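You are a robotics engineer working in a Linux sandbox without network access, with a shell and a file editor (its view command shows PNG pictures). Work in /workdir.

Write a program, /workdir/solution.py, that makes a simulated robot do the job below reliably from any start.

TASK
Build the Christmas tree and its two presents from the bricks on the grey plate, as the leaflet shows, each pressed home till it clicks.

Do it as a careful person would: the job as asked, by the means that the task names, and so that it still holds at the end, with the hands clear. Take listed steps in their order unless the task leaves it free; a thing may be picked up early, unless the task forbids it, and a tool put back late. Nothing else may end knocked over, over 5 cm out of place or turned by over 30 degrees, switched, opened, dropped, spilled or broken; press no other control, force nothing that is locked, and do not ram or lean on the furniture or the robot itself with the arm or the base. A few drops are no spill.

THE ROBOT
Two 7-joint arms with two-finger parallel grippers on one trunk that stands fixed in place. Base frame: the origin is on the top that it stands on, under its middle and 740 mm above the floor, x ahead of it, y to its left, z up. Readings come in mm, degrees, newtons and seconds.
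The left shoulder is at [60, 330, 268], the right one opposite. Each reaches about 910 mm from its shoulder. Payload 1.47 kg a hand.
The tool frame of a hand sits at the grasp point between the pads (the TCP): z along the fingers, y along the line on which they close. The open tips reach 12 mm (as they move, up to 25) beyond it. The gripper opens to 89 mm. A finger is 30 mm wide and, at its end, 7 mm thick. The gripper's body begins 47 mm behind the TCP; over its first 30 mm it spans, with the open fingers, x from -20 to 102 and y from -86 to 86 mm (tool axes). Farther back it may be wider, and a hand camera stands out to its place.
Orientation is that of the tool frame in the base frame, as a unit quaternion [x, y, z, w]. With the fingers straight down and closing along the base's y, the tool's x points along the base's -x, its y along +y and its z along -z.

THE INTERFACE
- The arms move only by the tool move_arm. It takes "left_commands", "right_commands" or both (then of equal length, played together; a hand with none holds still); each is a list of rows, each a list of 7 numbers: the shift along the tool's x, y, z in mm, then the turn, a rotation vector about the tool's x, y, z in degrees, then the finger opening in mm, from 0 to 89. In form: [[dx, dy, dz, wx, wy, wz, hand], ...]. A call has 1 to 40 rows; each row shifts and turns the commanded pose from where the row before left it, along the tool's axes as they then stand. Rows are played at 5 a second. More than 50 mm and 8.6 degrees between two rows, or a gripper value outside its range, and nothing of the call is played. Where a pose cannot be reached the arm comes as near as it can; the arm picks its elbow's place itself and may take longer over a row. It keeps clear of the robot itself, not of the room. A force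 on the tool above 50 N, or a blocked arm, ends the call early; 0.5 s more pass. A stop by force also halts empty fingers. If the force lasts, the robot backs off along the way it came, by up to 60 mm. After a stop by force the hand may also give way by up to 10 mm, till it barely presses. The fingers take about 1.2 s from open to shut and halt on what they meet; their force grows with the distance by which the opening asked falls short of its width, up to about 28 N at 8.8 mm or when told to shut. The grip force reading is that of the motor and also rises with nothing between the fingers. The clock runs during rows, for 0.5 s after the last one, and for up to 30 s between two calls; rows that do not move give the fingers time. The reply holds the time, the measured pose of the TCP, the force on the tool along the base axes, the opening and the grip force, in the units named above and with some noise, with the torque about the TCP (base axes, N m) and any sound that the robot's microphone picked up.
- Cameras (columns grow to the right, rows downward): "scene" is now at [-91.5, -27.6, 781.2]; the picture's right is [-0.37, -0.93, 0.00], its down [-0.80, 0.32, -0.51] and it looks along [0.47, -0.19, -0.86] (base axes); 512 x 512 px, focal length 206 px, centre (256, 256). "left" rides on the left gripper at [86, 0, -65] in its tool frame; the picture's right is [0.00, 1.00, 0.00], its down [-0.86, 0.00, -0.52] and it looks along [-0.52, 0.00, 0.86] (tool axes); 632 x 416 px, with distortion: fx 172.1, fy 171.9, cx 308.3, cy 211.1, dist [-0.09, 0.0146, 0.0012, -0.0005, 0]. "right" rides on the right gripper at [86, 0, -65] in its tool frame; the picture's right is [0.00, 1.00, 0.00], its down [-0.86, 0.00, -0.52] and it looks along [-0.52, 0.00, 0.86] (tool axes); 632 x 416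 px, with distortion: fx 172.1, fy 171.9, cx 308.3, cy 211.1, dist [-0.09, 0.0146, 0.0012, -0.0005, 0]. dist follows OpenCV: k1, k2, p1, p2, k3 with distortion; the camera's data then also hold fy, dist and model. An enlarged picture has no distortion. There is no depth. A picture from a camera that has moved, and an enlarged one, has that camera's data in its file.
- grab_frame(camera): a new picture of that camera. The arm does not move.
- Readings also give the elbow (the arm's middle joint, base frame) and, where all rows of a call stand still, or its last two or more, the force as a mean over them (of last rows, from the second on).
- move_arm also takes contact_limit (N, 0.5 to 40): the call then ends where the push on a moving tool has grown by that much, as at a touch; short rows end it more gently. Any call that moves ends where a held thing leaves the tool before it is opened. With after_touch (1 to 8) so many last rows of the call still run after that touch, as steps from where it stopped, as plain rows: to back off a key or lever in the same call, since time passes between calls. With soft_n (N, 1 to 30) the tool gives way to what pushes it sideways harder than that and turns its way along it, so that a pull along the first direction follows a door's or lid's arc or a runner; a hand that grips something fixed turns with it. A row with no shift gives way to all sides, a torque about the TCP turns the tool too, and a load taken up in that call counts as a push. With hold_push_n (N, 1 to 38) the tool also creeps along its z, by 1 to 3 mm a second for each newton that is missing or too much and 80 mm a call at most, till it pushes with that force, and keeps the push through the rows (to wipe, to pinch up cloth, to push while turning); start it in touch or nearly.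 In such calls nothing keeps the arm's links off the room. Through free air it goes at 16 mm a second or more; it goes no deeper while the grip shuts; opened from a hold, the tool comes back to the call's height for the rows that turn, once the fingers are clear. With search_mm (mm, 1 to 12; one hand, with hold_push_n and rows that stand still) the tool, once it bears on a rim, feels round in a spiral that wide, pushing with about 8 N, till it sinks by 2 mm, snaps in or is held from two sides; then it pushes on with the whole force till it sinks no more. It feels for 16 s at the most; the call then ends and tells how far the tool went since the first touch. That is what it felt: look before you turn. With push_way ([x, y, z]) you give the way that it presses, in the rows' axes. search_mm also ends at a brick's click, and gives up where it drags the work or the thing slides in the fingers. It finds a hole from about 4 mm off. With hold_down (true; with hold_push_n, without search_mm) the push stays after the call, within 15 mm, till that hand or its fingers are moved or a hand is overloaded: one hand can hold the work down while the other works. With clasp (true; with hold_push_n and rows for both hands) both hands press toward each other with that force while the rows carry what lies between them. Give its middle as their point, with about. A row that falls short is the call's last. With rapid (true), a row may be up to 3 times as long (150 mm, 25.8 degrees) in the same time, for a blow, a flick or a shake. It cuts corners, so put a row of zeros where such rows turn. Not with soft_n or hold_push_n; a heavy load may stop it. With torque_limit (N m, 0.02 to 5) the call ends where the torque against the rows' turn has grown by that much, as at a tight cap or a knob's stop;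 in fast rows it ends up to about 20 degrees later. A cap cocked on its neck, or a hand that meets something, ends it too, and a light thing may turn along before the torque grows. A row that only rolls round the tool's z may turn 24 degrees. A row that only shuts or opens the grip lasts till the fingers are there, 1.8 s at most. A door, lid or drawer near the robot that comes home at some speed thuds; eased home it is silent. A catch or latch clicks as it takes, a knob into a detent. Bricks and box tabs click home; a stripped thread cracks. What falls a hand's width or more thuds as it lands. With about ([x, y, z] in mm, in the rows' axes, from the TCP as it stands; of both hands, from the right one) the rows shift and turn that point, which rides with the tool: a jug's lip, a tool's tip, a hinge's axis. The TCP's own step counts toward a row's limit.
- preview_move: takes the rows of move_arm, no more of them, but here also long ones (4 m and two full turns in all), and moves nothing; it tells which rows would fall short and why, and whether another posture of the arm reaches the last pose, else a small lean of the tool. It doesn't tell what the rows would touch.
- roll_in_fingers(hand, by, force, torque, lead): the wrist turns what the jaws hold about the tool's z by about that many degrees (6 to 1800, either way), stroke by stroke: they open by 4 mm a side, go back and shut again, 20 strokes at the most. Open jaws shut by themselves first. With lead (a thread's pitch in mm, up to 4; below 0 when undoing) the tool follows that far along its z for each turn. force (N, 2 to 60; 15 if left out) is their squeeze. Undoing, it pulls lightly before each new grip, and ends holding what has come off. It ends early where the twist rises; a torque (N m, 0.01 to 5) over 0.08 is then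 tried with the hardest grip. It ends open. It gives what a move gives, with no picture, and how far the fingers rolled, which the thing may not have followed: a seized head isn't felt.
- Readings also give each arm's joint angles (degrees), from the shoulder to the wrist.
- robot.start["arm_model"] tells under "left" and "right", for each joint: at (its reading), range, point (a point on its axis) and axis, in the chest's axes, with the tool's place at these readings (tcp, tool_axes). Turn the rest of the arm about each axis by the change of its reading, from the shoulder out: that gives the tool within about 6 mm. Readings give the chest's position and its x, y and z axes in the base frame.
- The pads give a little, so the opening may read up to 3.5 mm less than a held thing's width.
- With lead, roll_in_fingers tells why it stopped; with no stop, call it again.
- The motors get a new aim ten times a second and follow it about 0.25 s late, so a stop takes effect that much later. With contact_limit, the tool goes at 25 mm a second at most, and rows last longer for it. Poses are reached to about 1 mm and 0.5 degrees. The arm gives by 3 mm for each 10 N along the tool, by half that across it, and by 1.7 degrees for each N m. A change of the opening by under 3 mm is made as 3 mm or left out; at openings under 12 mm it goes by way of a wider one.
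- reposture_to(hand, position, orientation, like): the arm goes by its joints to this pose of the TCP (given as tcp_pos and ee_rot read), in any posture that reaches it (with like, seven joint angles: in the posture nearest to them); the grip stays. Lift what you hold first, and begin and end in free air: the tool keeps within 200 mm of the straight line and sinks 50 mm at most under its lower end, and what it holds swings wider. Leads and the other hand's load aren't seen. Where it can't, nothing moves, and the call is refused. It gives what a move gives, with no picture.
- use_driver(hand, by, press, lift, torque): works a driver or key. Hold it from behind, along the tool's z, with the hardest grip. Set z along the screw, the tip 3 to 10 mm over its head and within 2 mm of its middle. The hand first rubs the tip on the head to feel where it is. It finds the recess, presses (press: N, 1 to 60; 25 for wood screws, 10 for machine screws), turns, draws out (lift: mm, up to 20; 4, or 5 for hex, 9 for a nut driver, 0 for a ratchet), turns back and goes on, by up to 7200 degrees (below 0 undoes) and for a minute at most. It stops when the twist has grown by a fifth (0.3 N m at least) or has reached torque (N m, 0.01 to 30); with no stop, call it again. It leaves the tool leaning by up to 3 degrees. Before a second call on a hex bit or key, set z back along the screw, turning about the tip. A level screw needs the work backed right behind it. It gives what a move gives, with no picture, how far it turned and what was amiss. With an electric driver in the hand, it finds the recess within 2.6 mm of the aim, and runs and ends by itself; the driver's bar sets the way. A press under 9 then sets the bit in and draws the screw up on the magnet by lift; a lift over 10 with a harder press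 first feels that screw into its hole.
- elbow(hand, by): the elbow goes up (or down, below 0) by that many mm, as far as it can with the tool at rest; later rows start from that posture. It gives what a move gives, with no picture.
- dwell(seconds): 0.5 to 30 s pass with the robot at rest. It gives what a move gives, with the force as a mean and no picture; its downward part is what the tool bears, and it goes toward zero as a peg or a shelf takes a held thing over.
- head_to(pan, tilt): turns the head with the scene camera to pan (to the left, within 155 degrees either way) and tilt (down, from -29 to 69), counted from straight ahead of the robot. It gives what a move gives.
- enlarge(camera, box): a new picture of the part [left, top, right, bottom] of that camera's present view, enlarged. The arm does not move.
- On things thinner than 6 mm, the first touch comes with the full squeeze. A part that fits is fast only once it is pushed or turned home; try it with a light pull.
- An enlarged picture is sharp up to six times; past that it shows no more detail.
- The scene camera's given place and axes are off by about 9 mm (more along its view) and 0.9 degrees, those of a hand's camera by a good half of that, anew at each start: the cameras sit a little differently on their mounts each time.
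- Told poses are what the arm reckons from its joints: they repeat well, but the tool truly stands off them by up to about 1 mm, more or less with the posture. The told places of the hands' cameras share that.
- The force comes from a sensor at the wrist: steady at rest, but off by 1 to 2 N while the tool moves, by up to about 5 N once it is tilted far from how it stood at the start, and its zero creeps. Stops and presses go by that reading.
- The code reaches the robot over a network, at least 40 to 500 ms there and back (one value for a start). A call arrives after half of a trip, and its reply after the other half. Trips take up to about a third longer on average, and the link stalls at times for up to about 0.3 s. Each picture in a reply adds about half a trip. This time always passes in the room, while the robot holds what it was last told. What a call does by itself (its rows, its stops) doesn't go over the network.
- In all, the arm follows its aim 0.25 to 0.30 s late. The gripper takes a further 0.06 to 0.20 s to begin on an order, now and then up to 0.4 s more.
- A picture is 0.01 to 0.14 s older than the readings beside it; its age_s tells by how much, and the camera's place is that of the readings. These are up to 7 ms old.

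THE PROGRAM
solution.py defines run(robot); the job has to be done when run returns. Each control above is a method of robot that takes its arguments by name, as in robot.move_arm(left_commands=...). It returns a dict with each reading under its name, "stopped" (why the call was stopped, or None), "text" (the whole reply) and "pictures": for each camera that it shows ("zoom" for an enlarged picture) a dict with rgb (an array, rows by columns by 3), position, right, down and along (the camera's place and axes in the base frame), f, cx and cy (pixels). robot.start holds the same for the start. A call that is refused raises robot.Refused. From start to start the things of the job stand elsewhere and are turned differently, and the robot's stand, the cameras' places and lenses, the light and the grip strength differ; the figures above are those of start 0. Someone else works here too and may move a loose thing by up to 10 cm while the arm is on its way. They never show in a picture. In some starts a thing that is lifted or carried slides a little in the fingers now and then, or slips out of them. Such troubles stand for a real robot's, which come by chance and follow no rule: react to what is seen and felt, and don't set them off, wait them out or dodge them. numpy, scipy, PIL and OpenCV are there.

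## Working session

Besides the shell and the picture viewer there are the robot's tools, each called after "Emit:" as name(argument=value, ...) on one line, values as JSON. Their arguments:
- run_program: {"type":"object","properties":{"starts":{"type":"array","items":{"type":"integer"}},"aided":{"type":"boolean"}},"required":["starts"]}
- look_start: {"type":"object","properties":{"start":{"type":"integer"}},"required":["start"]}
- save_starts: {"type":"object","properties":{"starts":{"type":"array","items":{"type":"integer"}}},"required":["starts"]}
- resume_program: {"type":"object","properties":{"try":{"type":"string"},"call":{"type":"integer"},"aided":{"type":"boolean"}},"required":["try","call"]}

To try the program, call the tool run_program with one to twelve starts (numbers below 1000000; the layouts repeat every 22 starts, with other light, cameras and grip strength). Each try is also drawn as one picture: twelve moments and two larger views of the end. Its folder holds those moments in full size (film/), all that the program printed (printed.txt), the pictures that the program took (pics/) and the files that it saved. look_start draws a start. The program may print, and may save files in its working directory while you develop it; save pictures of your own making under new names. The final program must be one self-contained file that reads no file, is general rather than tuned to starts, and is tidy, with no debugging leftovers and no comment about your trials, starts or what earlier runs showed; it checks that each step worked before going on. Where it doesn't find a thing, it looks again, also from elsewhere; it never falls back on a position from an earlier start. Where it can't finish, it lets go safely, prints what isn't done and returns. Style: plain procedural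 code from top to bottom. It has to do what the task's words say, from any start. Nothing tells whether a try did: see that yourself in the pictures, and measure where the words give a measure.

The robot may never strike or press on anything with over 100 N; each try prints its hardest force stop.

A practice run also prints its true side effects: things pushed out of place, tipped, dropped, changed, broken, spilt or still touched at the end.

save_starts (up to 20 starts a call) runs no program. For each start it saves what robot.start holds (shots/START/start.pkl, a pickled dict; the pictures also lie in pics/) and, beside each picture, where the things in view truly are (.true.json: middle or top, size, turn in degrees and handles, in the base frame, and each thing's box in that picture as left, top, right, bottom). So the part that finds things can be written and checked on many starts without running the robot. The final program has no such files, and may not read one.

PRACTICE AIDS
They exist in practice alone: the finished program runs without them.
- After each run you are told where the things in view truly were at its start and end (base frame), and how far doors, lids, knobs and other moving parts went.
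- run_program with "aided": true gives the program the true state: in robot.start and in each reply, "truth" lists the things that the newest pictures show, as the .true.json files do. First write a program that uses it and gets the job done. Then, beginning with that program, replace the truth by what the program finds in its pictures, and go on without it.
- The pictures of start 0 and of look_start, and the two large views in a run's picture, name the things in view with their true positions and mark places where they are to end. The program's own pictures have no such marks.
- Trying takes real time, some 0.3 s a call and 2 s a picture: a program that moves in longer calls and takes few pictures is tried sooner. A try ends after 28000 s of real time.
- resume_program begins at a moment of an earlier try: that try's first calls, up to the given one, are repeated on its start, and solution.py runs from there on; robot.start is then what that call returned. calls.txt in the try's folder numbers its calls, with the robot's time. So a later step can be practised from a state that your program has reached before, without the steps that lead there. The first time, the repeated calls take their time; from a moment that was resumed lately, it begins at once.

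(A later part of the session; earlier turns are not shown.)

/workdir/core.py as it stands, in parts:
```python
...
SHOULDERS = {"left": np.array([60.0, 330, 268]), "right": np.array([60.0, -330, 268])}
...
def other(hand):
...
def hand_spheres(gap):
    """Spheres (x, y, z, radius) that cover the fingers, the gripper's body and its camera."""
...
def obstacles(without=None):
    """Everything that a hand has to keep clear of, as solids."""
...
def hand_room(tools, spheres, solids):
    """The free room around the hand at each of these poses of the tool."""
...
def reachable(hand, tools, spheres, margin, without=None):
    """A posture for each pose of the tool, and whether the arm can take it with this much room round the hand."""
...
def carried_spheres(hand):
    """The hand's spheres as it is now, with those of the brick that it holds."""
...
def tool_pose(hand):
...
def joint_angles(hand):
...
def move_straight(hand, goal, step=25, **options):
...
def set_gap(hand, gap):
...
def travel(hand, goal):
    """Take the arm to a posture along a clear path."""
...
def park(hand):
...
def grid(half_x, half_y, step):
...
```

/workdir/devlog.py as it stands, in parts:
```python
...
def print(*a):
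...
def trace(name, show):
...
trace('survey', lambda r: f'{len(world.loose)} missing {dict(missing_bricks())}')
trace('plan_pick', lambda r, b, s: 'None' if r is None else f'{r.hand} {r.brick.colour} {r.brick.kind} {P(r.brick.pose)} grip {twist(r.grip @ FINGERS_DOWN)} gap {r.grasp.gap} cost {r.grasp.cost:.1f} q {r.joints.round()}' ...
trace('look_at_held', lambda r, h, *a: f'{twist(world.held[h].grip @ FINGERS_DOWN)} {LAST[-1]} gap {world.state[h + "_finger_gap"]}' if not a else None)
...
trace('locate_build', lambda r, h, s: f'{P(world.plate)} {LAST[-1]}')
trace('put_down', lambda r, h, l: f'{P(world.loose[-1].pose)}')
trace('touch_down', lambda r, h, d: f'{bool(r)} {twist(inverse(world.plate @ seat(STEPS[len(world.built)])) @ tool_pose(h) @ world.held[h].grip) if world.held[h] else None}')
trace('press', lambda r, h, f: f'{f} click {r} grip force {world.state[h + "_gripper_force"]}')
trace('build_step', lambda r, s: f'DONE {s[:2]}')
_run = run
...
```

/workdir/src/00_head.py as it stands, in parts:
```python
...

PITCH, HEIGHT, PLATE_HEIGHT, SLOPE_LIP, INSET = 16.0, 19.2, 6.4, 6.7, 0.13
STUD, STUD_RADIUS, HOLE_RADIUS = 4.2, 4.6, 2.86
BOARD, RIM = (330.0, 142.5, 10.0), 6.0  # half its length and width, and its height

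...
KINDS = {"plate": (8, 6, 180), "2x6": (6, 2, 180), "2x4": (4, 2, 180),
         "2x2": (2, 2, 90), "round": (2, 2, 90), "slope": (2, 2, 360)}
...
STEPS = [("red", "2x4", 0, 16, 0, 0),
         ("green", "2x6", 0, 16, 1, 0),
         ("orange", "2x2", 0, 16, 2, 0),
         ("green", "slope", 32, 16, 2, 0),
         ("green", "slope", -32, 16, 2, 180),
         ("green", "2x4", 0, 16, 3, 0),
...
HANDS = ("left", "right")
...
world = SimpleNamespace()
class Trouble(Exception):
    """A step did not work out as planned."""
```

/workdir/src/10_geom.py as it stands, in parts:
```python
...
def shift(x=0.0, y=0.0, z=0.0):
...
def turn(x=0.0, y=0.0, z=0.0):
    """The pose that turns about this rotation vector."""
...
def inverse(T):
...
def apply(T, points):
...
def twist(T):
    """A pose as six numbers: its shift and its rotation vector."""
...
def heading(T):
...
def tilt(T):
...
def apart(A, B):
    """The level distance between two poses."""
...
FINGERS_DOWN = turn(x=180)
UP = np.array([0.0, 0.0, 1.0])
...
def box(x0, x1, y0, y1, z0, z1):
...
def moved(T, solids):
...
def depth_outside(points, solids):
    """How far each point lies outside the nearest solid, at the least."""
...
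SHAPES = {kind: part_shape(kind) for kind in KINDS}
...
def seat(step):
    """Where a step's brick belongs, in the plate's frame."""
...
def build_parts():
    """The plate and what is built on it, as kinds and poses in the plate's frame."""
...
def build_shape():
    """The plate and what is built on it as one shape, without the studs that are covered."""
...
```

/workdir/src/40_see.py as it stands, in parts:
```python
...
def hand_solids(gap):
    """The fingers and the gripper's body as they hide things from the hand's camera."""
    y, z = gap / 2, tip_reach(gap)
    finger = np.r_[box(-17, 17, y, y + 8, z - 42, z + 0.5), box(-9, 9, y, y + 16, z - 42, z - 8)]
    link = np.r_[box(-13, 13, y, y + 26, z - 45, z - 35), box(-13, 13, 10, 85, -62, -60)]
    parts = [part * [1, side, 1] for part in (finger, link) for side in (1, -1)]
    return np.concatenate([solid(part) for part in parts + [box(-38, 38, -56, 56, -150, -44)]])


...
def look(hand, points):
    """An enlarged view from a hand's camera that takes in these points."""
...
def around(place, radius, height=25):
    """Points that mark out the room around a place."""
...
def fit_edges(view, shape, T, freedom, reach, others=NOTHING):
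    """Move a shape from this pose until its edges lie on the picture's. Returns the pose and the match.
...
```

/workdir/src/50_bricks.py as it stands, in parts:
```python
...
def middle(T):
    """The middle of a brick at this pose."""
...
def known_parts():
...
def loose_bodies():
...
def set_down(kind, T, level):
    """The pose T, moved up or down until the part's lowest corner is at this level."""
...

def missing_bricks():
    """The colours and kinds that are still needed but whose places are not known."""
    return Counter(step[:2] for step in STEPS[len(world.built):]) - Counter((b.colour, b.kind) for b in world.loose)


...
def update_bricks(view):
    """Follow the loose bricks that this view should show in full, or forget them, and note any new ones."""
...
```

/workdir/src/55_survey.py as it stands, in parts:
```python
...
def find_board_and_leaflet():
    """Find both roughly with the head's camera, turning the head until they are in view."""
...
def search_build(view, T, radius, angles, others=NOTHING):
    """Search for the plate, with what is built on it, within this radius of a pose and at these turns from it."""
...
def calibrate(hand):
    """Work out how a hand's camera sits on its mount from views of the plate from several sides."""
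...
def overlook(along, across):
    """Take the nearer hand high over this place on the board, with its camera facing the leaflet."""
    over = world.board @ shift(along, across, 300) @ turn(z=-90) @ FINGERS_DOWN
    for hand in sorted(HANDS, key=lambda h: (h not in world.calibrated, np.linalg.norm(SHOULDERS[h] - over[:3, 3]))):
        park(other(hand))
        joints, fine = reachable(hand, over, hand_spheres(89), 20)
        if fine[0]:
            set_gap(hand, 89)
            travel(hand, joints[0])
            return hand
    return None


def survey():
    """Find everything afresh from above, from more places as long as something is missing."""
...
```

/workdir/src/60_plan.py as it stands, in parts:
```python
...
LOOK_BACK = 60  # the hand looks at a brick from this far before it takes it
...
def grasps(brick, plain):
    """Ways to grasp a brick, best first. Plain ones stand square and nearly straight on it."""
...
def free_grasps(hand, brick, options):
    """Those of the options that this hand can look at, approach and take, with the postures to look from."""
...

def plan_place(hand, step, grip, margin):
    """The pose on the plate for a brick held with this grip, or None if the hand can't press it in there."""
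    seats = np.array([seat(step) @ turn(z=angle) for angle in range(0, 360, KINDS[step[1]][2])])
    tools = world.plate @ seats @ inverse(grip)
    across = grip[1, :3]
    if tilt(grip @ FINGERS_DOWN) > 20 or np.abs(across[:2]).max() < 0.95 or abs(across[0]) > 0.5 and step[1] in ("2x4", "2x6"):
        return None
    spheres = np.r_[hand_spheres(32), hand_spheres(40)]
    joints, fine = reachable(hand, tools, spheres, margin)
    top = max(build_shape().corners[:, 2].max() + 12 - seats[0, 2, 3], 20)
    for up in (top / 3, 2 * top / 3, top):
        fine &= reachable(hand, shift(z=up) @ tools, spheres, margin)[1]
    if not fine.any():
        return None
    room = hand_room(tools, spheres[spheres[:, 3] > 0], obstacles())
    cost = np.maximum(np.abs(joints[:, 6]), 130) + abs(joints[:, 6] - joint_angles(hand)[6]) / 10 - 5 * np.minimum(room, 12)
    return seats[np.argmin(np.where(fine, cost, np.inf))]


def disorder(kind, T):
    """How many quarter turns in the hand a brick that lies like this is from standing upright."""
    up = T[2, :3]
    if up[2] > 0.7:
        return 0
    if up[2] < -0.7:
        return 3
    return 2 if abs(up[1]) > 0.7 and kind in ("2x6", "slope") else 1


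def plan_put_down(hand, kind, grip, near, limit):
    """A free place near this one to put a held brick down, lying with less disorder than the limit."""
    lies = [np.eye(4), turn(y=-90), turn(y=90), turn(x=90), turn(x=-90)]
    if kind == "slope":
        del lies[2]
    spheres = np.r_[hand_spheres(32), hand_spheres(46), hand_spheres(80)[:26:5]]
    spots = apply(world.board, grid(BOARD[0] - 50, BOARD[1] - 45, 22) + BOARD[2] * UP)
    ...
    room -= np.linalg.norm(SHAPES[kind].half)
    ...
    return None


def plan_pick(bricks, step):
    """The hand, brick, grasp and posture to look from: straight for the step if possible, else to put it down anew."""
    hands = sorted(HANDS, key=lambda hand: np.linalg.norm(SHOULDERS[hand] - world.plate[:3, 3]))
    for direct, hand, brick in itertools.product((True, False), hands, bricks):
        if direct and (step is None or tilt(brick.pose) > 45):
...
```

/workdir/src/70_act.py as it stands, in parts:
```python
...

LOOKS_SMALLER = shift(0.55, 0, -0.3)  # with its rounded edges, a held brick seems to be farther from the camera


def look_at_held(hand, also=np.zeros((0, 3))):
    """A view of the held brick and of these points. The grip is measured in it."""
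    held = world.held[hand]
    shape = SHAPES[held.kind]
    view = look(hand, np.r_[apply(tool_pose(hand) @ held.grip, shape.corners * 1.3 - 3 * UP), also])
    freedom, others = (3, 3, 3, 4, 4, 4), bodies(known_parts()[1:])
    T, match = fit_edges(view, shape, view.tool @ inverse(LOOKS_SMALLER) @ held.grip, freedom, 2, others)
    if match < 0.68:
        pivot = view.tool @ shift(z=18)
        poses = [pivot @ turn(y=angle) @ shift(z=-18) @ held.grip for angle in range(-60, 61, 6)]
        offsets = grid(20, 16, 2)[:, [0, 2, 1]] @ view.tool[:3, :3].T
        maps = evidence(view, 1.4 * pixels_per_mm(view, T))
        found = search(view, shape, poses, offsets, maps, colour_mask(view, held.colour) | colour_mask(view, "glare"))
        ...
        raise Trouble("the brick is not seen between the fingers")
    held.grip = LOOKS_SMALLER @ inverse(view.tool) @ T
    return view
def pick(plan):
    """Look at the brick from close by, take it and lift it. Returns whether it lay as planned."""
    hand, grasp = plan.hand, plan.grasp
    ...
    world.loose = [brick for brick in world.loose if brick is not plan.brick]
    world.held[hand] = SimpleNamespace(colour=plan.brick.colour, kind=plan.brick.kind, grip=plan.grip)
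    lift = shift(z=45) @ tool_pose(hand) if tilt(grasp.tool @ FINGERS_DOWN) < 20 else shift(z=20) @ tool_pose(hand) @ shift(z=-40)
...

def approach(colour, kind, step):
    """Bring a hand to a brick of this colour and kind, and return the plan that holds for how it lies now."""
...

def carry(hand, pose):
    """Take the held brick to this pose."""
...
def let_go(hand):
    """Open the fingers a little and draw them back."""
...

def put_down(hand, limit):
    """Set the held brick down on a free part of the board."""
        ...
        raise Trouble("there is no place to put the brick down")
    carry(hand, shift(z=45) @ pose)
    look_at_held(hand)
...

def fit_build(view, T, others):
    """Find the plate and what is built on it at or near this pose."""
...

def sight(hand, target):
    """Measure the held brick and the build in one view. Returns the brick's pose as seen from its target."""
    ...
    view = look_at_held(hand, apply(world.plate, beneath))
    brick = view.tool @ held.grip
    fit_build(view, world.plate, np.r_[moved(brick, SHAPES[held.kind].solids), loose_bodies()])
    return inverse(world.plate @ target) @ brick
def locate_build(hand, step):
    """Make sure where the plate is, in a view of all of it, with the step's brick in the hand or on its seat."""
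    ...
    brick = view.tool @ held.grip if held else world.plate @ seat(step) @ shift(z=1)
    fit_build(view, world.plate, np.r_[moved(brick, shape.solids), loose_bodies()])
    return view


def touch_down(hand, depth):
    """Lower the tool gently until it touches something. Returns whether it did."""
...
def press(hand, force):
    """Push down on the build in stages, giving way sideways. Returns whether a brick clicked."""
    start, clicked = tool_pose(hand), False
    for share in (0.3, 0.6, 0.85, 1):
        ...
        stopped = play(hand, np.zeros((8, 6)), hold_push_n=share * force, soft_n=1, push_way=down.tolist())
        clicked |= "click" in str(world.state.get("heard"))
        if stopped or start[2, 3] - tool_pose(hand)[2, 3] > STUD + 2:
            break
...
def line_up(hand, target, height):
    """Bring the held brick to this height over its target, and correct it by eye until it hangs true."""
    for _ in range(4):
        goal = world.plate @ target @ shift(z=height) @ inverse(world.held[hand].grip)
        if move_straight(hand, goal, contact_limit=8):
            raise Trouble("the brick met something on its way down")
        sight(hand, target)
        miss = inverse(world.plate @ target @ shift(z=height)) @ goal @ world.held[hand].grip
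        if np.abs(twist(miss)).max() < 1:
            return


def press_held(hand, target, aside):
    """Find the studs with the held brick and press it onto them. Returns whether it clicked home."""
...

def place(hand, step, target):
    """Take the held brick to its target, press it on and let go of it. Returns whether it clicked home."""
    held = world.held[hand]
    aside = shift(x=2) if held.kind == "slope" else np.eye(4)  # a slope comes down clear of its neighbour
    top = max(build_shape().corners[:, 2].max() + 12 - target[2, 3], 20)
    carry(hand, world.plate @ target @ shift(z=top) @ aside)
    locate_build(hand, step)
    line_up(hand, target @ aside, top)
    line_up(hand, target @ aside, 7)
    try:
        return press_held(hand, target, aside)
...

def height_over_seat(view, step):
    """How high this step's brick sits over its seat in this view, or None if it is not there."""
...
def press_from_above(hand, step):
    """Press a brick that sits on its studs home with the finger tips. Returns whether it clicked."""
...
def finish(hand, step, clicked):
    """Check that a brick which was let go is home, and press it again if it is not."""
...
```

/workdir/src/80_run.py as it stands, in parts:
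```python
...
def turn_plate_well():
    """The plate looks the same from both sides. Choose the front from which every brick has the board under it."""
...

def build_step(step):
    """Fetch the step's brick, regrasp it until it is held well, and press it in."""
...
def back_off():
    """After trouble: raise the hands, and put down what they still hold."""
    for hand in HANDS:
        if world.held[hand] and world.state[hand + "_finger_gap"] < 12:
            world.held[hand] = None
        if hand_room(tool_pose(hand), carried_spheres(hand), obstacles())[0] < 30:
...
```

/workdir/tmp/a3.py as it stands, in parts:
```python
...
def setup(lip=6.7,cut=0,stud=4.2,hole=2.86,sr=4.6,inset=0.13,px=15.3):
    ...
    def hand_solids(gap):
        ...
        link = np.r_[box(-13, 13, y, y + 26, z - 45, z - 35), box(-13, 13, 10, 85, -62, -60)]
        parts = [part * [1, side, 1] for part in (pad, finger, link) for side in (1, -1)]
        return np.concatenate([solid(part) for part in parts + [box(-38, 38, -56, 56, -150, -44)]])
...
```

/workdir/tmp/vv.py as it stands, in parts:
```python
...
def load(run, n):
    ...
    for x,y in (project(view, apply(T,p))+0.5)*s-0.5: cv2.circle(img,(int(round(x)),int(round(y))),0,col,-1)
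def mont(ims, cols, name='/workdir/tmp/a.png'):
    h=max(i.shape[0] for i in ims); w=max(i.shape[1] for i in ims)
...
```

```bash
cd /workdir && cat > tmp/ed.py <<'E'
def sub(path, old, new, count=1):
    path='/workdir/'+path
    s=open(path).read()
    assert old in s, (path, old)
    open(path,'w').write(s.replace(old,new,count))
def between(path, a, b, new):
    path='/workdir/'+path
    s=open(path).read()
    i=s.index(a); j=s.index(b,i+1) if b else len(s)
    open(path,'w').write(s[:i]+new+s[j:])
E
python3 - <<'E'
import sys; sys.path.insert(0,'/workdir/tmp')
from ed import *
sub('src/00_head.py','''PITCH, HEIGHT, PLATE_HEIGHT, SLOPE_LIP, INSET = 16.0, 19.2, 6.4, 6.7, 0.13
STUD, STUD_RADIUS, HOLE_RADIUS = 4.2, 4.6, 2.86
''','''PITCH, HEIGHT, PLATE_HEIGHT, SLOPE_LIP = 16.0, 19.2, 6.4, 7.2
STUD, STUD_RADIUS, HOLE_RADIUS = 4.35, 4.6, 2.92
INSET = 0.28  # a brick's rounded edges show this far inside its grid
''')
sub('src/40_see.py','''    finger = np.r_[box(-17, 17, y, y + 8, z - 42, z + 0.5), box(-9, 9, y, y + 16, z - 42, z - 8)]
''','''    pad = box(-15.3, 15.3, y - 0.9, y + 2, z - 42, z + 0.5)
    finger = np.r_[box(-17, 17, y + 0.5, y + 8, z - 42, z + 0.5), box(-9, 9, y + 0.5, y + 16, z - 42, z - 8)]
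''')
sub('src/40_see.py','for part in (finger, link)','for part in (pad, finger, link)')
between('src/60_plan.py','def plan_place','def disorder','''def plan_place(hand, step, grip, margin):
    """The pose on the plate for a brick held with this grip, or None if the hand can't press it in there."""
    closing = np.abs(grip[1, :2])
    if tilt(grip @ FINGERS_DOWN) > 20 or (closing.max() if KINDS[step[1]][2] == 90 else closing[1]) < 0.95:
        return None
    seats = np.array([seat(step) @ turn(z=angle) for angle in range(0, 360, KINDS[step[1]][2])])
    tools = world.plate @ seats @ inverse(grip)
    spheres = np.r_[hand_spheres(32), hand_spheres(40)]
    joints, fine = reachable(hand, tools, spheres, margin)
    for share in (1 / 3, 2 / 3, 1):
        if fine.any():
            fine[fine] = reachable(hand, shift(z=share * hover_height(step)) @ tools[fine], spheres, margin)[1]
    if not fine.any():
        return None
    room = np.minimum(hand_room(tools, spheres[spheres[:, 3] > 0], obstacles()), 12)
    cost = np.maximum(np.abs(joints[:, 6]), 130) + abs(joints[:, 6] - joint_angles(hand)[6]) / 10 - 5 * room
    return seats[np.argmin(np.where(fine, cost, np.inf))]


''')
sub('src/60_plan.py','def plan_place','''def hover_height(step):
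    """How far over its seat a brick is clear of all that is built."""
    top = max(T[2, 3] for _, T in build_parts()) + HEIGHT + STUD
    return max(top + 12 - seat(step)[2, 3], 20) if world.built else 20


def plan_place''')
between('src/60_plan.py','def plan_put_down',None,'''def resting_poses(kind, grip, spheres, limit):
    """The ways to set a held brick down at height zero with less disorder than the limit, best first.

    A limit above 3 takes it as it hangs, as low as the fingers allow.
    """
    lies = [np.eye(4), turn(y=-90), turn(x=90), turn(x=-90)] + [turn(y=90)] * (kind != "slope")
    lies = sorted((lie for lie in lies if disorder(kind, lie) < limit), key=lambda lie: disorder(kind, lie))
    for lie in lies if limit <= 3 else [FINGERS_DOWN @ turn(*twist(grip)[3:])]:
        rest = set_down(kind, lie @ shift(z=-HEIGHT / 2), 0)
        tool = rest @ inverse(grip)
        lowest = (apply(tool, spheres[:, :3])[:, 2] - spheres[:, 3]).min()
        if tilt(tool @ FINGERS_DOWN) < 62 and (lowest > 1 or limit > 3):
            yield shift(z=max(0, 1 - lowest)) @ rest


def plan_put_down(hand, kind, grip, near, limit):
    """A free place near this one to put a held brick down, lying with less disorder than the limit."""
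    spheres = np.r_[hand_spheres(32), hand_spheres(46), hand_spheres(80)[:30:5]]
    for rest in resting_poses(kind, grip, spheres, limit):
        spots = apply(world.board, grid(BOARD[0] - 50, BOARD[1] - 45, 22) + BOARD[2] * UP)
        blocks = np.concatenate([moved(T, SHAPES[part].block) for part, T in known_parts()])
        room = depth_outside(spots + 4 * UP, blocks) - np.linalg.norm(SHAPES[kind].half)
        cost = (np.linalg.norm(spots - near, axis=1) / 4 + np.linalg.norm(spots - world.plate[:3, 3], axis=1)
                - 4 * np.minimum(room, 35) + 1000 * (room < 8))
        poses = np.array([shift(*spot) @ turn(z=angle) @ rest
                          for spot in spots[np.argsort(cost)[:np.clip(np.sum(room >= 8), 1, 30)]]
                          for angle in range(0, 360, 30)])
        tools = poses @ inverse(grip)
        joints, fine = reachable(hand, tools, spheres, 0.9)
        for away in (shift(z=45) @ tools, tools @ shift(z=-LOOK_BACK)):
            fine[fine] = reachable(hand, away[fine], spheres, 8)[1]
        if fine.any():
            cost = (np.arange(len(poses)) // 12 + np.abs(joints - joint_angles(hand)).max(1) / 20
                    + np.abs(joints[:, 6]) / 40)
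            return poses[np.argmin(np.where(fine, cost, np.inf))]
    return None


def plan_pick(bricks, step, any_hand):
    """The hand, brick, grasp and posture to look from: straight for the step if possible, else to put it down anew.

    The hand nearer to the plate comes first, even if it has to regrasp, unless any_hand is set.
    """
    hands = sorted(HANDS, key=lambda hand: np.linalg.norm(SHOULDERS[hand] - world.plate[:3, 3]))
    ways = sorted(itertools.product(hands, (True, False)), key=lambda way: any_hand and not way[1])
    for (hand, direct), brick in itertools.product(ways, bricks):
        if direct and (not belongs(brick, step) or tilt(brick.pose) > 45):
            continue
        limit = max(1, disorder(brick.kind, brick.pose))
        for option, joints in free_grasps(hand, brick, grasps(brick, direct))[:400]:
            grip = inverse(option.tool) @ brick.pose @ option.turned
            if (plan_place(hand, step, grip, 2.5) if direct else
                    plan_put_down(hand, brick.kind, grip, middle(brick.pose), limit)) is not None:
                return SimpleNamespace(hand=hand, brick=brick, grasp=option, joints=joints, grip=grip, limit=limit)
    return None


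''')
sub('src/50_bricks.py','def missing_bricks','''def belongs(brick, step):
    return (brick.colour, brick.kind) == step[:2]


def missing_bricks''')
between('src/70_act.py','LOOKS_SMALLER =','def look_at_held','')
sub('src/70_act.py','view.tool @ inverse(LOOKS_SMALLER) @ held.grip','view.tool @ held.grip')
sub('src/70_act.py','LOOKS_SMALLER @ inverse(view.tool) @ T','inverse(view.tool) @ T')
sub('src/70_act.py','freedom, others = (3, 3, 3, 4, 4, 4)','freedom, others = (3, 3, 3, 2, 2, 3)')
sub('src/70_act.py','''"""Look at the brick from close by, take it and lift it. Returns whether it lay as planned."""''','''"""Take the brick, lift it and see how it sits in the fingers."""''')
sub('src/70_act.py','kind=plan.brick.kind, grip=plan.grip)','kind=plan.brick.kind, grip=plan.grip,\n                                       limit=plan.limit)')
between('src/70_act.py','def approach','def carry','''def approach(step, any_hand):
    """Bring a hand to the step's brick, or to one in its way, and return the plan that holds for how it lies now."""
    seen_from = None
    for _ in range(5):
        bricks = sorted(world.loose, key=lambda b: apart(b.pose, world.plate if seen_from is None else seen_from))
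        wanted = [brick for brick in bricks if belongs(brick, step)]
        if not wanted:
            raise Trouble("it is not in sight")
        beside = sorted((b for b in bricks if not belongs(b, step) and apart(b.pose, wanted[0].pose) < 90),
                        key=lambda b: apart(b.pose, wanted[0].pose))
        plan = plan_pick(wanted, step, any_hand) or plan_pick(beside, step, any_hand)
        if plan is None:
            raise Trouble("no hand can take it")
        hand, look_from = plan.hand, plan.grasp.tool @ shift(z=-LOOK_BACK)
        if seen_from is not None and np.abs(twist(inverse(look_from) @ tool_pose(hand))).max() < 12:
            return plan
        park(other(hand))
        if hand not in world.calibrated:
            calibrate(hand)
        set_gap(hand, plan.grasp.gap)
        try:
            travel(hand, plan.joints)
        except Trouble:
            world.shunned.append((hand, plan.grasp.tool))
            raise
        seen_from = plan.brick.pose
        update_bricks(look(hand, around(middle(seen_from), SHAPES[plan.brick.kind].half[0] + 50)))
        if any(missing == step[:2] for missing in missing_bricks()):
            update_bricks(look(hand, around(middle(seen_from), 160)))
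    raise Trouble("it keeps turning up elsewhere")


''')
between('src/70_act.py','def put_down','    carry(hand, shift(z=45)','''def put_down(hand):
    """Set the held brick down on a free part of the board, as near to upright as it can be."""
    held = world.held[hand]
    for limit in (held.limit, 3, 4):
        pose = plan_put_down(hand, held.kind, held.grip, tool_pose(hand)[:3, 3], limit)
        if pose is not None:
            break
    else:
        raise Trouble("there is no place to put the brick down")
''')
between('src/70_act.py','def fit_build','def sight','''def fit_build(view, others, radius=12):
    """Find the plate and what is built on it, within this radius of where it was."""
    fit = fit_edges(view, build_shape(), world.plate, (4, 4, 2, 0.5, 0.5, 3), 3, others)
    if fit[1] < 0.78:
        angles = np.linspace(-1, 1, 1 + 2 * (radius // 12 + 3)) * (radius / 5 + 6)
        fit = max(fit, search_build(view, world.plate, radius, angles, others), key=lambda fit: fit[1])
    if fit[1] < 0.6:
        raise Trouble("the plate is not where it was")
    world.plate = fit[0]


''')
sub('src/70_act.py','fit_build(view, world.plate, np.r_[moved(brick, SHAPES[held.kind].solids), loose_bodies()])','fit_build(view, np.r_[moved(brick, SHAPES[held.kind].solids), loose_bodies()])')
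sub('src/70_act.py','''    fit_build(view, world.plate, np.r_[moved(brick, shape.solids), loose_bodies()])
    return view
''','''    others = np.r_[moved(brick, shape.solids), loose_bodies()]
    try:
        fit_build(view, others)
    except Trouble:  # someone may have moved it
        view = look(hand, np.r_[around(world.plate[:3, 3], 190), apply(world.plate, corners)])
        fit_build(view, others, 115)
    return view
''')
sub('src/70_act.py','''        clicked |= "click" in str(world.state.get("heard"))
        if stopped or start''','''        clicked = "click" in str(world.state.get("heard"))
        if clicked or stopped or start''')
sub('src/70_act.py','start, clicked = tool_pose(hand), False','start = tool_pose(hand)')
between('src/70_act.py','def press_held','def height_over_seat','''def press_held(hand, target):
    """Find the studs with the held brick and press it onto them. Returns whether it clicked home."""
    held, caught, misjudged = world.held[hand], False, np.zeros(2)
    for nudge in ((0, 0), (0, 0), (0.7, 0), (-0.7, 0), (0, 0.7), (0, -0.7), (1.3, 0), (-1.3, 0)):
        if not caught:
            line_up(hand, target, 7)
            move_straight(hand, world.plate @ target @ shift(*(misjudged + nudge), 6) @ inverse(held.grip))
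        touch_down(hand, 9)
        if press(hand, 28):
            world.plate = tool_pose(hand) @ held.grip @ inverse(target)
            return sight(hand, target)[2, 3] < 1.2
        height = sight(hand, target)[2, 3]
        if height < 2.9 or caught:
            return False
        # It stands on the studs, so any other height is an error in depth, along the camera's line of sight.
        eye = (inverse(world.plate @ target) @ tool_pose(hand) @ world.mount[hand])[:3, 3]
        misjudged = np.clip(eye[:2] / eye[2] * (height - STUD + 0.3), -1, 1)
        move_straight(hand, shift(z=3) @ tool_pose(hand))
        caught = sight(hand, target)[2, 3] < height + 1  # the plate has come along
    raise Trouble("it does not go onto its studs")


def hover(hand, step, target):
    """Carry the held brick over its target. Returns whether the plate and the grip are still as expected."""
    held, pose = world.held[hand], world.plate @ target @ shift(z=hover_height(step))
    tool = pose @ inverse(held.grip)
    carry(hand, pose)
    locate_build(hand, step)
    sight(hand, target)
    needed = world.plate @ target @ shift(z=hover_height(step)) @ inverse(held.grip)
    return np.abs(twist(inverse(tool) @ needed)).max() < 4


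def place(hand, step, target):
    """Lower the held brick to its target, press it on and let go of it. Returns whether it clicked home."""
    line_up(hand, target, hover_height(step))
    if hover_height(step) > 25:
        line_up(hand, target, 14)
    clicked = press_held(hand, target)
    let_go(hand)
    return clicked


''')
sub('src/70_act.py','''    for _ in range(4):
        goal = world.plate @ target @ shift(z=height) @ inverse(world.held[hand].grip)
        if move_straight(hand, goal, contact_limit=8):
            raise Trouble("the brick met something on its way down")
        sight(hand, target)
        miss = inverse(world.plate @ target @ shift(z=height)) @ goal @ world.held[hand].grip
        if np.abs(twist(miss)).max() < 1:
            return
''','''    held = world.held[hand]
    wanted = target @ shift(2 * (held.kind == "slope"), 0, height)  # a slope comes down clear of its neighbour
    for _ in range(4):
        goal = world.plate @ wanted @ inverse(held.grip)
        if move_straight(hand, goal, contact_limit=8):
            raise Trouble("the brick met something on its way down")
        sight(hand, target)
        if np.abs(twist(inverse(world.plate @ wanted) @ goal @ held.grip)).max() < 1:
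            return
''')
between('src/70_act.py','def place(','def height_over_seat','''def place(hand, step, target):
    """Lower the held brick to its target, press it on and let go of it. Returns whether it clicked home."""
    if hover_height(step) > 25:  # it has neighbours to pass
        line_up(hand, target, hover_height(step))
    clicked = press_held(hand, target)
    let_go(hand)
    return clicked


''')
between('src/80_run.py','def build_step','def run','''def sits_on_seat(brick, step):
    off = inverse(world.plate @ seat(step)) @ brick.pose
    symmetry = KINDS[brick.kind][2]
    return (belongs(brick, step) and np.linalg.norm(off[:3, 3] - [0, 0, 2]) < 4 and tilt(off) < 10
            and abs((heading(off) + symmetry / 2) % symmetry - symmetry / 2) < 5)


def build_step(step):
    """Fetch the step's brick, regrasp it until it is held well, and press it in."""
    if any(sits_on_seat(brick, step) for brick in world.loose):
        world.loose = [brick for brick in world.loose if not sits_on_seat(brick, step)]
        hand = next(hand for hand in nearer_hands() if hand in world.calibrated)
        park(other(hand))
        finish(hand, step, press_from_above(hand, step))
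        return
    hand = None
    for attempt in range(8):
        if hand is None or world.held[hand] is None:
            plan = approach(step, attempt > 0)
            pick(plan)
            hand = plan.hand
        held = world.held[hand]
        target = plan_place(hand, step, held.grip, 1) if belongs(held, step) else None
        if target is None:
            put_down(hand)
        elif hover(hand, step, target):
            finish(hand, step, place(hand, step, target))
            return
    raise Trouble("it could not be taken squarely")


def back_off():
    """After trouble: raise the hands, and put down what they still hold."""
    for hand in HANDS:
        if world.held[hand] and world.state[hand + "_finger_gap"] < 12:
            world.held[hand] = None
        if hand_room(tool_pose(hand), carried_spheres(hand), obstacles())[0] < 30:
            if not world.held[hand]:
                set_gap(hand, max(44, min(89, round(world.state[hand + "_finger_gap"]) + 4)))
            move_straight(hand, shift(z=20) @ tool_pose(hand) @ shift(z=-35))
        if world.held[hand]:
            put_down(hand)


def attempt(what, action, *arguments):
    """Run an action. Returns whether it went well; if not, says what went wrong."""
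    try:
        action(*arguments)
    except (Trouble, world.robot.Refused) as trouble:
        print(f"Trouble with {what}: {trouble}.")
        return False
    return True


def set_out():
    """Raise the hands out of the head camera's view, and find everything."""
    for hand in HANDS:
        move_straight(hand, shift(z=max(0, 430 - tool_pose(hand)[2, 3])) @ tool_pose(hand))
    find_board_and_leaflet()
    world.plate = world.board  # until the plate is found
    for hand in HANDS:
        park(hand)
    survey()
    turn_plate_well()


''')
between('src/80_run.py','    try:\n        for hand in HANDS:\n            move_straight(hand, shift(z=max(0, 430',None,'''    if not attempt("finding the things", set_out):
        print("Nothing is built.")
        return
    for step in STEPS:
        for _ in range(5):
            if attempt(f"the {step[0]} {step[1]} brick", build_step, step):
                break
            attempt("backing off", back_off) or attempt("backing off", back_off)
            attempt("looking around", survey)
        else:
            break
    for hand in HANDS:
        attempt(f"parking the {hand} arm", park, hand)
    for colour, kind, *_ in STEPS[len(world.built):]:
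        print(f"Not built in: the {colour} {kind} brick.")
''')
sub('src/80_run.py','for attempt in range(8):','for round_ in range(8):')
sub('src/80_run.py','approach(step, attempt > 0)','approach(step, round_ > 0)')
sub('src/60_plan.py','''    hands = sorted(HANDS, key=lambda hand: np.linalg.norm(SHOULDERS[hand] - world.plate[:3, 3]))
    ways = sorted(itertools.product(hands, (True''','''    ways = sorted(itertools.product(nearer_hands(), (True''')
sub('src/60_plan.py','def plan_pick','''def nearer_hands():
    return sorted(HANDS, key=lambda hand: np.linalg.norm(SHOULDERS[hand] - world.plate[:3, 3]))


def plan_pick''')
sub('src/55_survey.py','''        if fine[0]:
            set_gap(hand, 89)''','''        if fine[0] and not world.held[hand]:
            set_gap(hand, 89)''')
sub('devlog.py',"lambda r, b, s: 'None'","lambda r, b, s, a: 'None'")
sub('devlog.py',"trace('put_down', lambda r, h, l:","trace('put_down', lambda r, h:")
sub('devlog.py',"trace('build_step'","trace('hover', lambda r, *a: None if r else 'NOT AS EXPECTED')\ntrace('build_step'")
E
python3 build.py devlog.py; python3 - <<'E'
import sys; sys.path.insert(0,'/workdir/tmp')
from vv import *
import time
np.set_printoptions(precision=1, suppress=True, linewidth=220)
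for run,n,k in (('022_start6',400,10),('022_start7',299,8),('022_start6',33,0)):
    d,v=load(run,n)
    if n==400: world.held={h:None for h in HANDS}
    print(len(world.built),[(b.colour,b.kind) for b in world.loose])
    t=time.time(); p=plan_pick([b for b in world.loose if belongs(b,STEPS[k])],STEPS[k],False)
    print(p.hand,twist(p.grip@FINGERS_DOWN),p.joints,time.time()-t, plan_place(p.hand,STEPS[k],p.grip,1) is not None, hover_height(STEPS[k]))
    for lim in (1,3,4): print(plan_put_down(p.hand,p.brick.kind,p.grip,middle(p.brick.pose),lim)[:3,3])
E
```

```text
10 [('blue', '2x2'), ('red', '2x2')]
left [ 3.   0.  32.6  0.  -0.  -0. ] [11.6 30.8  0.  95.9  0.8 53.9 16.9] 0.4524264335632324 True 150.74999999999997
[630.5 291.   10. ]
[630.5 291.   10. ]
[630.5 291.   10. ]
8 [('red', '2x2'), ('yellow', 'round'), ('blue', '2x2'), ('green', '2x2')]
right [ 14.   -0.   35.  -23.5  23.5 -87.8] [ 24.6 -19.5   0.1 159.8  14.   68.1  18.9] 5.0470664501190186 False 20
[ 347.6 -183.2   10. ]
[ 347.6 -183.2   10. ]
[ 351.8 -180.8   17.9]
0 [('red', '2x2'), ('green', 'slope'), ('red', '2x4'), ('green', '2x2'), ('orange', '2x2'), ('green', 'slope'), ('yellow', 'round'), ('green', '2x6'), ('green', 'slope'), ('green', 'slope'), ('green', '2x4')]
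left [-19.3  -0.   32.6  -0.  -45.   -0. ] [ 12.1  58.   -7.   69.9 -49.   15.6  68.7] 4.441489934921265 False 20
[652.5 291.   10. ]
[652.5 291.   10. ]
[649.1 285.1  32.4]
```

Emit:
run_program(starts=[0,1,2,3,4,5])

```text
start 0: the program ran to its end; ended at 581 s after 362 calls; force stops 0; side effects: none; picture: runs/023_start0/film.png
truly, at the start (base frame, mm): grey base plate middle [482.0, -206.0, 15.0], turned 0.0 degrees; red two-by-four brick middle [191.0, -154.0, 22.0], turned 75.0 degrees; green two-by-six brick middle [636.0, -318.0, 22.0], turned -4.0 degrees; orange two-by-two brick middle [333.0, -134.0, 22.0], turned 176.0 degrees; green two-by-two sloped brick middle [326.0, -202.0, 22.0], turned -54.0 degrees; green two-by-two sloped brick middle [265.0, -133.0, 22.0], turned -178.0 degrees; green two-by-four brick middle [699.0, -202.0, 22.0], turned -2.0 degrees; green two-by-two sloped brick middle [615.0, -198.0, 22.0], turned -3.0 degrees; green two-by-two sloped brick middle [613.0, -131.0, 22.0], turned -178.0 degrees; green two-by-two brick middle [102.0, -122.0, 12.0], turned -70.0 degrees; yellow round brick middle [216.0, -334.0, 22.0], turned -159.0 degrees; blue two-by-two brick middle [782.0, -297.0, 22.0], turned 117.0 degrees; red two-by-two brick middle [380.0, -260.0, 22.0], turned 101.0 degrees; brick tree leaflet middle [535.0, 104.0, 133.0], turned 11.0 degrees; brick board middle [480.0, -205.0, 5.0], turned 0.0 degrees
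truly, at the end (base frame, mm): grey base plate middle [487.0, -204.0, 15.0], turned 0.0 degrees; red two-by-four brick middle [487.0, -188.0, 28.0], turned 0.0 degrees; green two-by-six brick middle [487.0, -188.0, 47.0], turned 0.0 degrees; orange two-by-two brick middle [487.0, -188.0, 67.0], turned 180.0 degrees; green two-by-two sloped brick middle [503.0, -188.0, 105.0], turned 0.0 degrees; green two-by-two sloped brick middle [471.0, -188.0, 105.0], turned 180.0 degrees; green two-by-four brick middle [487.0, -188.0, 86.0], turned 0.0 degrees; green two-by-two sloped brick middle [519.0, -188.0, 67.0], turned 0.0 degrees; green two-by-two sloped brick middle [455.0, -188.0, 66.0], turned 180.0 degrees; green two-by-two brick middle [487.0, -188.0, 124.0], turned -90.0 degrees; yellow round brick middle [487.0, -188.0, 143.0], turned -180.0 degrees; blue two-by-two brick middle [439.0, -236.0, 28.0], turned 180.0 degrees; red two-by-two brick middle [535.0, -236.0, 28.0], turned 180.0 degrees

start 1: the program ran to its end; ended at 629 s after 418 calls; force stops 0; side effects: none; picture: runs/023_start1/film.png
truly, at the start (base frame, mm): grey base plate middle [483.0, -209.0, 15.0], turned 0.0 degrees; red two-by-four brick middle [214.0, -209.0, 22.0], turned 1.0 degrees; green two-by-six brick middle [691.0, -370.0, 18.0], turned -21.0 degrees; orange two-by-two brick middle [332.0, -92.0, 22.0], turned 146.0 degrees; green two-by-two sloped brick middle [316.0, -225.0, 22.0], turned -128.0 degrees; green two-by-two sloped brick middle [289.0, -154.0, 22.0], turned 59.0 degrees; green two-by-four brick middle [701.0, -202.0, 22.0], turned -2.0 degrees; green two-by-two sloped brick middle [617.0, -199.0, 22.0], turned -2.0 degrees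; green two-by-two sloped brick middle [613.0, -132.0, 22.0], turned -177.0 degrees; green two-by-two brick middle [187.0, -303.0, 22.0], turned 160.0 degrees; yellow round brick middle [137.0, -237.0, 17.0], turned -127.0 degrees; blue two-by-two brick middle [781.0, -215.0, 22.0], turned 71.0 degrees; red two-by-two brick middle [267.0, -278.0, 22.0], turned -177.0 degrees; brick tree leaflet middle [447.0, 104.0, 133.0], turned 2.0 degrees; brick board middle [482.0, -208.0, 5.0], turned 1.0 degrees
truly, at the end (base frame, mm): grey base plate middle [486.0, -208.0, 15.0], turned 1.0 degrees; red two-by-four brick middle [486.0, -192.0, 28.0], turned 1.0 degrees; green two-by-six brick middle [486.0, -192.0, 47.0], turned 1.0 degrees; orange two-by-two brick middle [486.0, -192.0, 67.0], turned 91.0 degrees; green two-by-two sloped brick middle [502.0, -192.0, 105.0], turned 1.0 degrees; green two-by-two sloped brick middle [470.0, -192.0, 105.0], turned -179.0 degrees; green two-by-four brick middle [486.0, -192.0, 86.0], turned 1.0 degrees; green two-by-two sloped brick middle [518.0, -192.0, 67.0], turned 1.0 degrees; green two-by-two sloped brick middle [454.0, -193.0, 67.0], turned -179.0 degrees; green two-by-two brick middle [486.0, -192.0, 124.0], turned 91.0 degrees; yellow round brick middle [486.0, -192.0, 143.0], turned -89.0 degrees; blue two-by-two brick middle [439.0, -241.0, 28.0], turned -179.0 degrees; red two-by-two brick middle [535.0, -239.0, 28.0], turned 91.0 degrees
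Trouble with the blue 2x2 brick: the finger tips can't get on top of the brick.
Trouble with the blue 2x2 brick: the finger tips can't get on top of the brick.
Trouble with the blue 2x2 brick: the finger tips can't get on top of the brick.
Trouble with the blue 2x2 brick: the finger tips can't get on top of the brick.
Trouble with the blue 2x2 brick: the finger tips can't get on top of the brick.
Not built in: the blue 2x2 brick.

start 2: the program ran to its end; ended at 723 s after 419 calls; force stops 0; side effects: none; picture: runs/023_start2/film.png
truly, at the start (base frame, mm): grey base plate middle [601.0, 309.0, 15.0], turned 24.0 degrees; red two-by-four brick middle [768.0, 218.0, 22.0], turned -5.0 degrees; green two-by-six brick middle [214.0, 168.0, 22.0], turned 113.0 degrees; orange two-by-two brick middle [667.0, 134.0, 22.0], turned -4.0 degrees; green two-by-two sloped brick middle [722.0, 270.0, 22.0], turned 174.0 degrees; green two-by-two sloped brick middle [735.0, 133.0, 22.0], turned 2.0 degrees; green two-by-four brick middle [379.0, 353.0, 21.0], turned 124.0 degrees; green two-by-two sloped brick middle [385.0, 198.0, 22.0], turned 177.0 degrees; green two-by-two sloped brick middle [387.0, 131.0, 22.0], turned 2.0 degrees; green two-by-two brick middle [881.0, 265.0, 12.0], turned -74.0 degrees; yellow round brick middle [882.0, 101.0, 12.0], turned -52.0 degrees; blue two-by-two brick middle [238.0, 373.0, 12.0], turned -148.0 degrees; red two-by-two brick middle [590.0, 194.0, 22.0], turned 81.0 degrees; brick tree leaflet middle [593.0, -122.0, 133.0], turned 173.0 degrees; brick board middle [520.0, 205.0, 5.0], turned -180.0 degrees
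truly, at the end (base frame, mm): grey base plate middle [606.0, 309.0, 15.0], turned 24.0 degrees; red two-by-four brick middle [600.0, 324.0, 28.0], turned 24.0 degrees; green two-by-six brick middle [600.0, 324.0, 47.0], turned -156.0 degrees; orange two-by-two brick middle [600.0, 324.0, 67.0], turned 24.0 degrees; green two-by-two sloped brick middle [629.0, 337.0, 67.0], turned 23.0 degrees; green two-by-two sloped brick middle [571.0, 311.0, 67.0], turned -156.0 degrees; green two-by-four brick middle [600.0, 324.0, 86.0], turned -156.0 degrees; green two-by-two sloped brick middle [615.0, 330.0, 105.0], turned 23.0 degrees; green two-by-two sloped brick middle [585.0, 318.0, 105.0], turned -156.0 degrees; green two-by-two brick middle [600.0, 324.0, 124.0], turned -66.0 degrees; yellow round brick middle [600.0, 324.0, 143.0], turned -66.0 degrees; blue two-by-two brick middle [575.0, 261.0, 28.0], turned -156.0 degrees; red two-by-two brick middle [663.0, 299.0, 28.0], turned 114.0 degrees
Trouble with the green slope brick: the fingers did not close on the brick.

start 3: the program ran to its end; ended at 11 s after 4 calls; force stops 0; side effects: none; picture: runs/023_start3/film.png
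truly, at the start (base frame, mm): grey base plate middle [511.0, 85.0, 15.0], turned 92.0 degrees; red two-by-four brick middle [463.0, -293.0, 12.0], turned -160.0 degrees; green two-by-six brick middle [570.0, 255.0, 22.0], turned 93.0 degrees; orange two-by-two brick middle [508.0, -160.0, 22.0], turned 25.0 degrees; green two-by-two sloped brick middle [522.0, -34.0, 22.0], turned 70.0 degrees; green two-by-two sloped brick middle [447.0, -135.0, 22.0], turned -85.0 degrees; green two-by-four brick middle [664.0, 236.0, 19.0], turned -163.0 degrees; green two-by-two sloped brick middle [498.0, 218.0, 22.0], turned 90.0 degrees; green two-by-two sloped brick middle [432.0, 213.0, 22.0], turned -86.0 degrees; green two-by-two brick middle [457.0, -227.0, 22.0], turned -163.0 degrees; yellow round brick middle [533.0, -296.0, 12.0], turned -55.0 degrees; blue two-by-two brick middle [523.0, 385.0, 22.0], turned 52.0 degrees; red two-by-two brick middle [594.0, -103.0, 22.0], turned 42.0 degrees; brick board middle [511.0, 83.0, 5.0], turned 92.0 degrees; brick tree leaflet middle [199.0, -5.0, 133.0], turned 80.0 degrees
truly, at the end (base frame, mm): grey base plate middle [511.0, 85.0, 15.0], turned 92.0 degrees; red two-by-four brick middle [463.0, -293.0, 12.0], turned -160.0 degrees; green two-by-six brick middle [570.0, 255.0, 22.0], turned 93.0 degrees; orange two-by-two brick middle [508.0, -160.0, 22.0], turned 25.0 degrees; green two-by-two sloped brick middle [522.0, -34.0, 22.0], turned 70.0 degrees; green two-by-two sloped brick middle [447.0, -135.0, 22.0], turned -85.0 degrees; green two-by-four brick middle [664.0, 236.0, 19.0], turned -163.0 degrees; green two-by-two sloped brick middle [498.0, 218.0, 22.0], turned 90.0 degrees; green two-by-two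 sloped brick middle [432.0, 213.0, 22.0], turned -86.0 degrees; green two-by-two brick middle [457.0, -227.0, 22.0], turned -163.0 degrees; yellow round brick middle [533.0, -296.0, 12.0], turned -55.0 degrees; blue two-by-two brick middle [523.0, 385.0, 22.0], turned 52.0 degrees; red two-by-two brick middle [594.0, -103.0, 22.0], turned 42.0 degrees; brick tree leaflet middle [199.0, -5.0, 133.0], turned 80.0 degrees
Trouble with finding the things: there is no clear way for the arm.
Nothing is built.

start 4: the program ran to its end; ended at 618 s after 405 calls; force stops 0; side effects: none; picture: runs/023_start4/film.png
truly, at the start (base frame, mm): grey base plate middle [482.0, -206.0, 15.0], turned 0.0 degrees; red two-by-four brick middle [106.0, -229.0, 12.0], turned 171.0 degrees; green two-by-six brick middle [649.0, -271.0, 22.0], turned 1.0 degrees; orange two-by-two brick middle [329.0, -106.0, 22.0], turned -122.0 degrees; green two-by-two sloped brick middle [252.0, -242.0, 22.0], turned -13.0 degrees; green two-by-two sloped brick middle [256.0, -322.0, 22.0], turned -9.0 degrees; green two-by-four brick middle [645.0, -342.0, 22.0], turned 49.0 degrees; green two-by-two sloped brick middle [615.0, -198.0, 22.0], turned -3.0 degrees; green two-by-two sloped brick middle [613.0, -131.0, 22.0], turned -178.0 degrees; green two-by-two brick middle [196.0, -298.0, 22.0], turned -180.0 degrees; yellow round brick middle [127.0, -177.0, 12.0], turned -84.0 degrees; blue two-by-two brick middle [765.0, -365.0, 17.0], turned 35.0 degrees; red two-by-two brick middle [321.0, -277.0, 22.0], turned 86.0 degrees; brick tree leaflet middle [458.0, 112.0, 133.0], turned 14.0 degrees; brick board middle [480.0, -205.0, 5.0], turned 0.0 degrees
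truly, at the end (base frame, mm): grey base plate middle [483.0, -206.0, 15.0], turned 0.0 degrees; red two-by-four brick middle [483.0, -190.0, 28.0], turned 180.0 degrees; green two-by-six brick middle [483.0, -190.0, 47.0], turned 0.0 degrees; orange two-by-two brick middle [483.0, -190.0, 67.0], turned 180.0 degrees; green two-by-two sloped brick middle [499.0, -190.0, 105.0], turned 0.0 degrees; green two-by-two sloped brick middle [467.0, -190.0, 105.0], turned 180.0 degrees; green two-by-four brick middle [483.0, -190.0, 86.0], turned 0.0 degrees; green two-by-two sloped brick middle [515.0, -190.0, 67.0], turned 0.0 degrees; green two-by-two sloped brick middle [451.0, -190.0, 67.0], turned 179.0 degrees; green two-by-two brick middle [483.0, -190.0, 124.0], turned 180.0 degrees; yellow round brick middle [483.0, -190.0, 143.0], turned -90.0 degrees; blue two-by-two brick middle [435.0, -238.0, 28.0], turned 89.0 degrees; red two-by-two brick middle [531.0, -238.0, 28.0], turned 0.0 degrees

start 5: the program ran to its end; ended at 599 s after 395 calls; force stops 0; side effects: none; picture: runs/023_start5/film.png
truly, at the start (base frame, mm): grey base plate middle [482.0, -206.0, 15.0], turned 0.0 degrees; red two-by-four brick middle [209.0, -309.0, 22.0], turned -96.0 degrees; green two-by-six brick middle [692.0, -364.0, 18.0], turned 169.0 degrees; orange two-by-two brick middle [306.0, -134.0, 22.0], turned 178.0 degrees; green two-by-two sloped brick middle [383.0, -276.0, 22.0], turned -157.0 degrees; green two-by-two sloped brick middle [243.0, -124.0, 22.0], turned -29.0 degrees; green two-by-four brick middle [699.0, -202.0, 22.0], turned -2.0 degrees; green two-by-two sloped brick middle [615.0, -198.0, 22.0], turned -3.0 degrees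; green two-by-two sloped brick middle [613.0, -131.0, 22.0], turned -178.0 degrees; green two-by-two brick middle [130.0, -64.0, 12.0], turned -87.0 degrees; yellow round brick middle [112.0, -167.0, 12.0], turned 88.0 degrees; blue two-by-two brick middle [670.0, -296.0, 22.0], turned -71.0 degrees; red two-by-two brick middle [280.0, -252.0, 22.0], turned 63.0 degrees; brick tree leaflet middle [472.0, 98.0, 133.0], turned -11.0 degrees; brick board middle [480.0, -205.0, 5.0], turned 0.0 degrees
truly, at the end (base frame, mm): grey base plate middle [486.0, -204.0, 15.0], turned 0.0 degrees; red two-by-four brick middle [486.0, -188.0, 28.0], turned 0.0 degrees; green two-by-six brick middle [486.0, -188.0, 47.0], turned 180.0 degrees; orange two-by-two brick middle [486.0, -188.0, 67.0], turned 180.0 degrees; green two-by-two sloped brick middle [518.0, -188.0, 66.0], turned 0.0 degrees; green two-by-two sloped brick middle [470.0, -188.0, 105.0], turned 180.0 degrees; green two-by-four brick middle [486.0, -188.0, 86.0], turned 0.0 degrees; green two-by-two sloped brick middle [454.0, -188.0, 67.0], turned 180.0 degrees; green two-by-two sloped brick middle [502.0, -188.0, 105.0], turned 0.0 degrees; green two-by-two brick middle [486.0, -188.0, 124.0], turned 180.0 degrees; yellow round brick middle [486.0, -188.0, 143.0], turned 0.0 degrees; blue two-by-two brick middle [438.0, -236.0, 28.0], turned 90.0 degrees; red two-by-two brick middle [534.0, -236.0, 28.0], turned -90.0 degrees
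Trouble with the yellow round brick: the fingers did not close on the brick.
```

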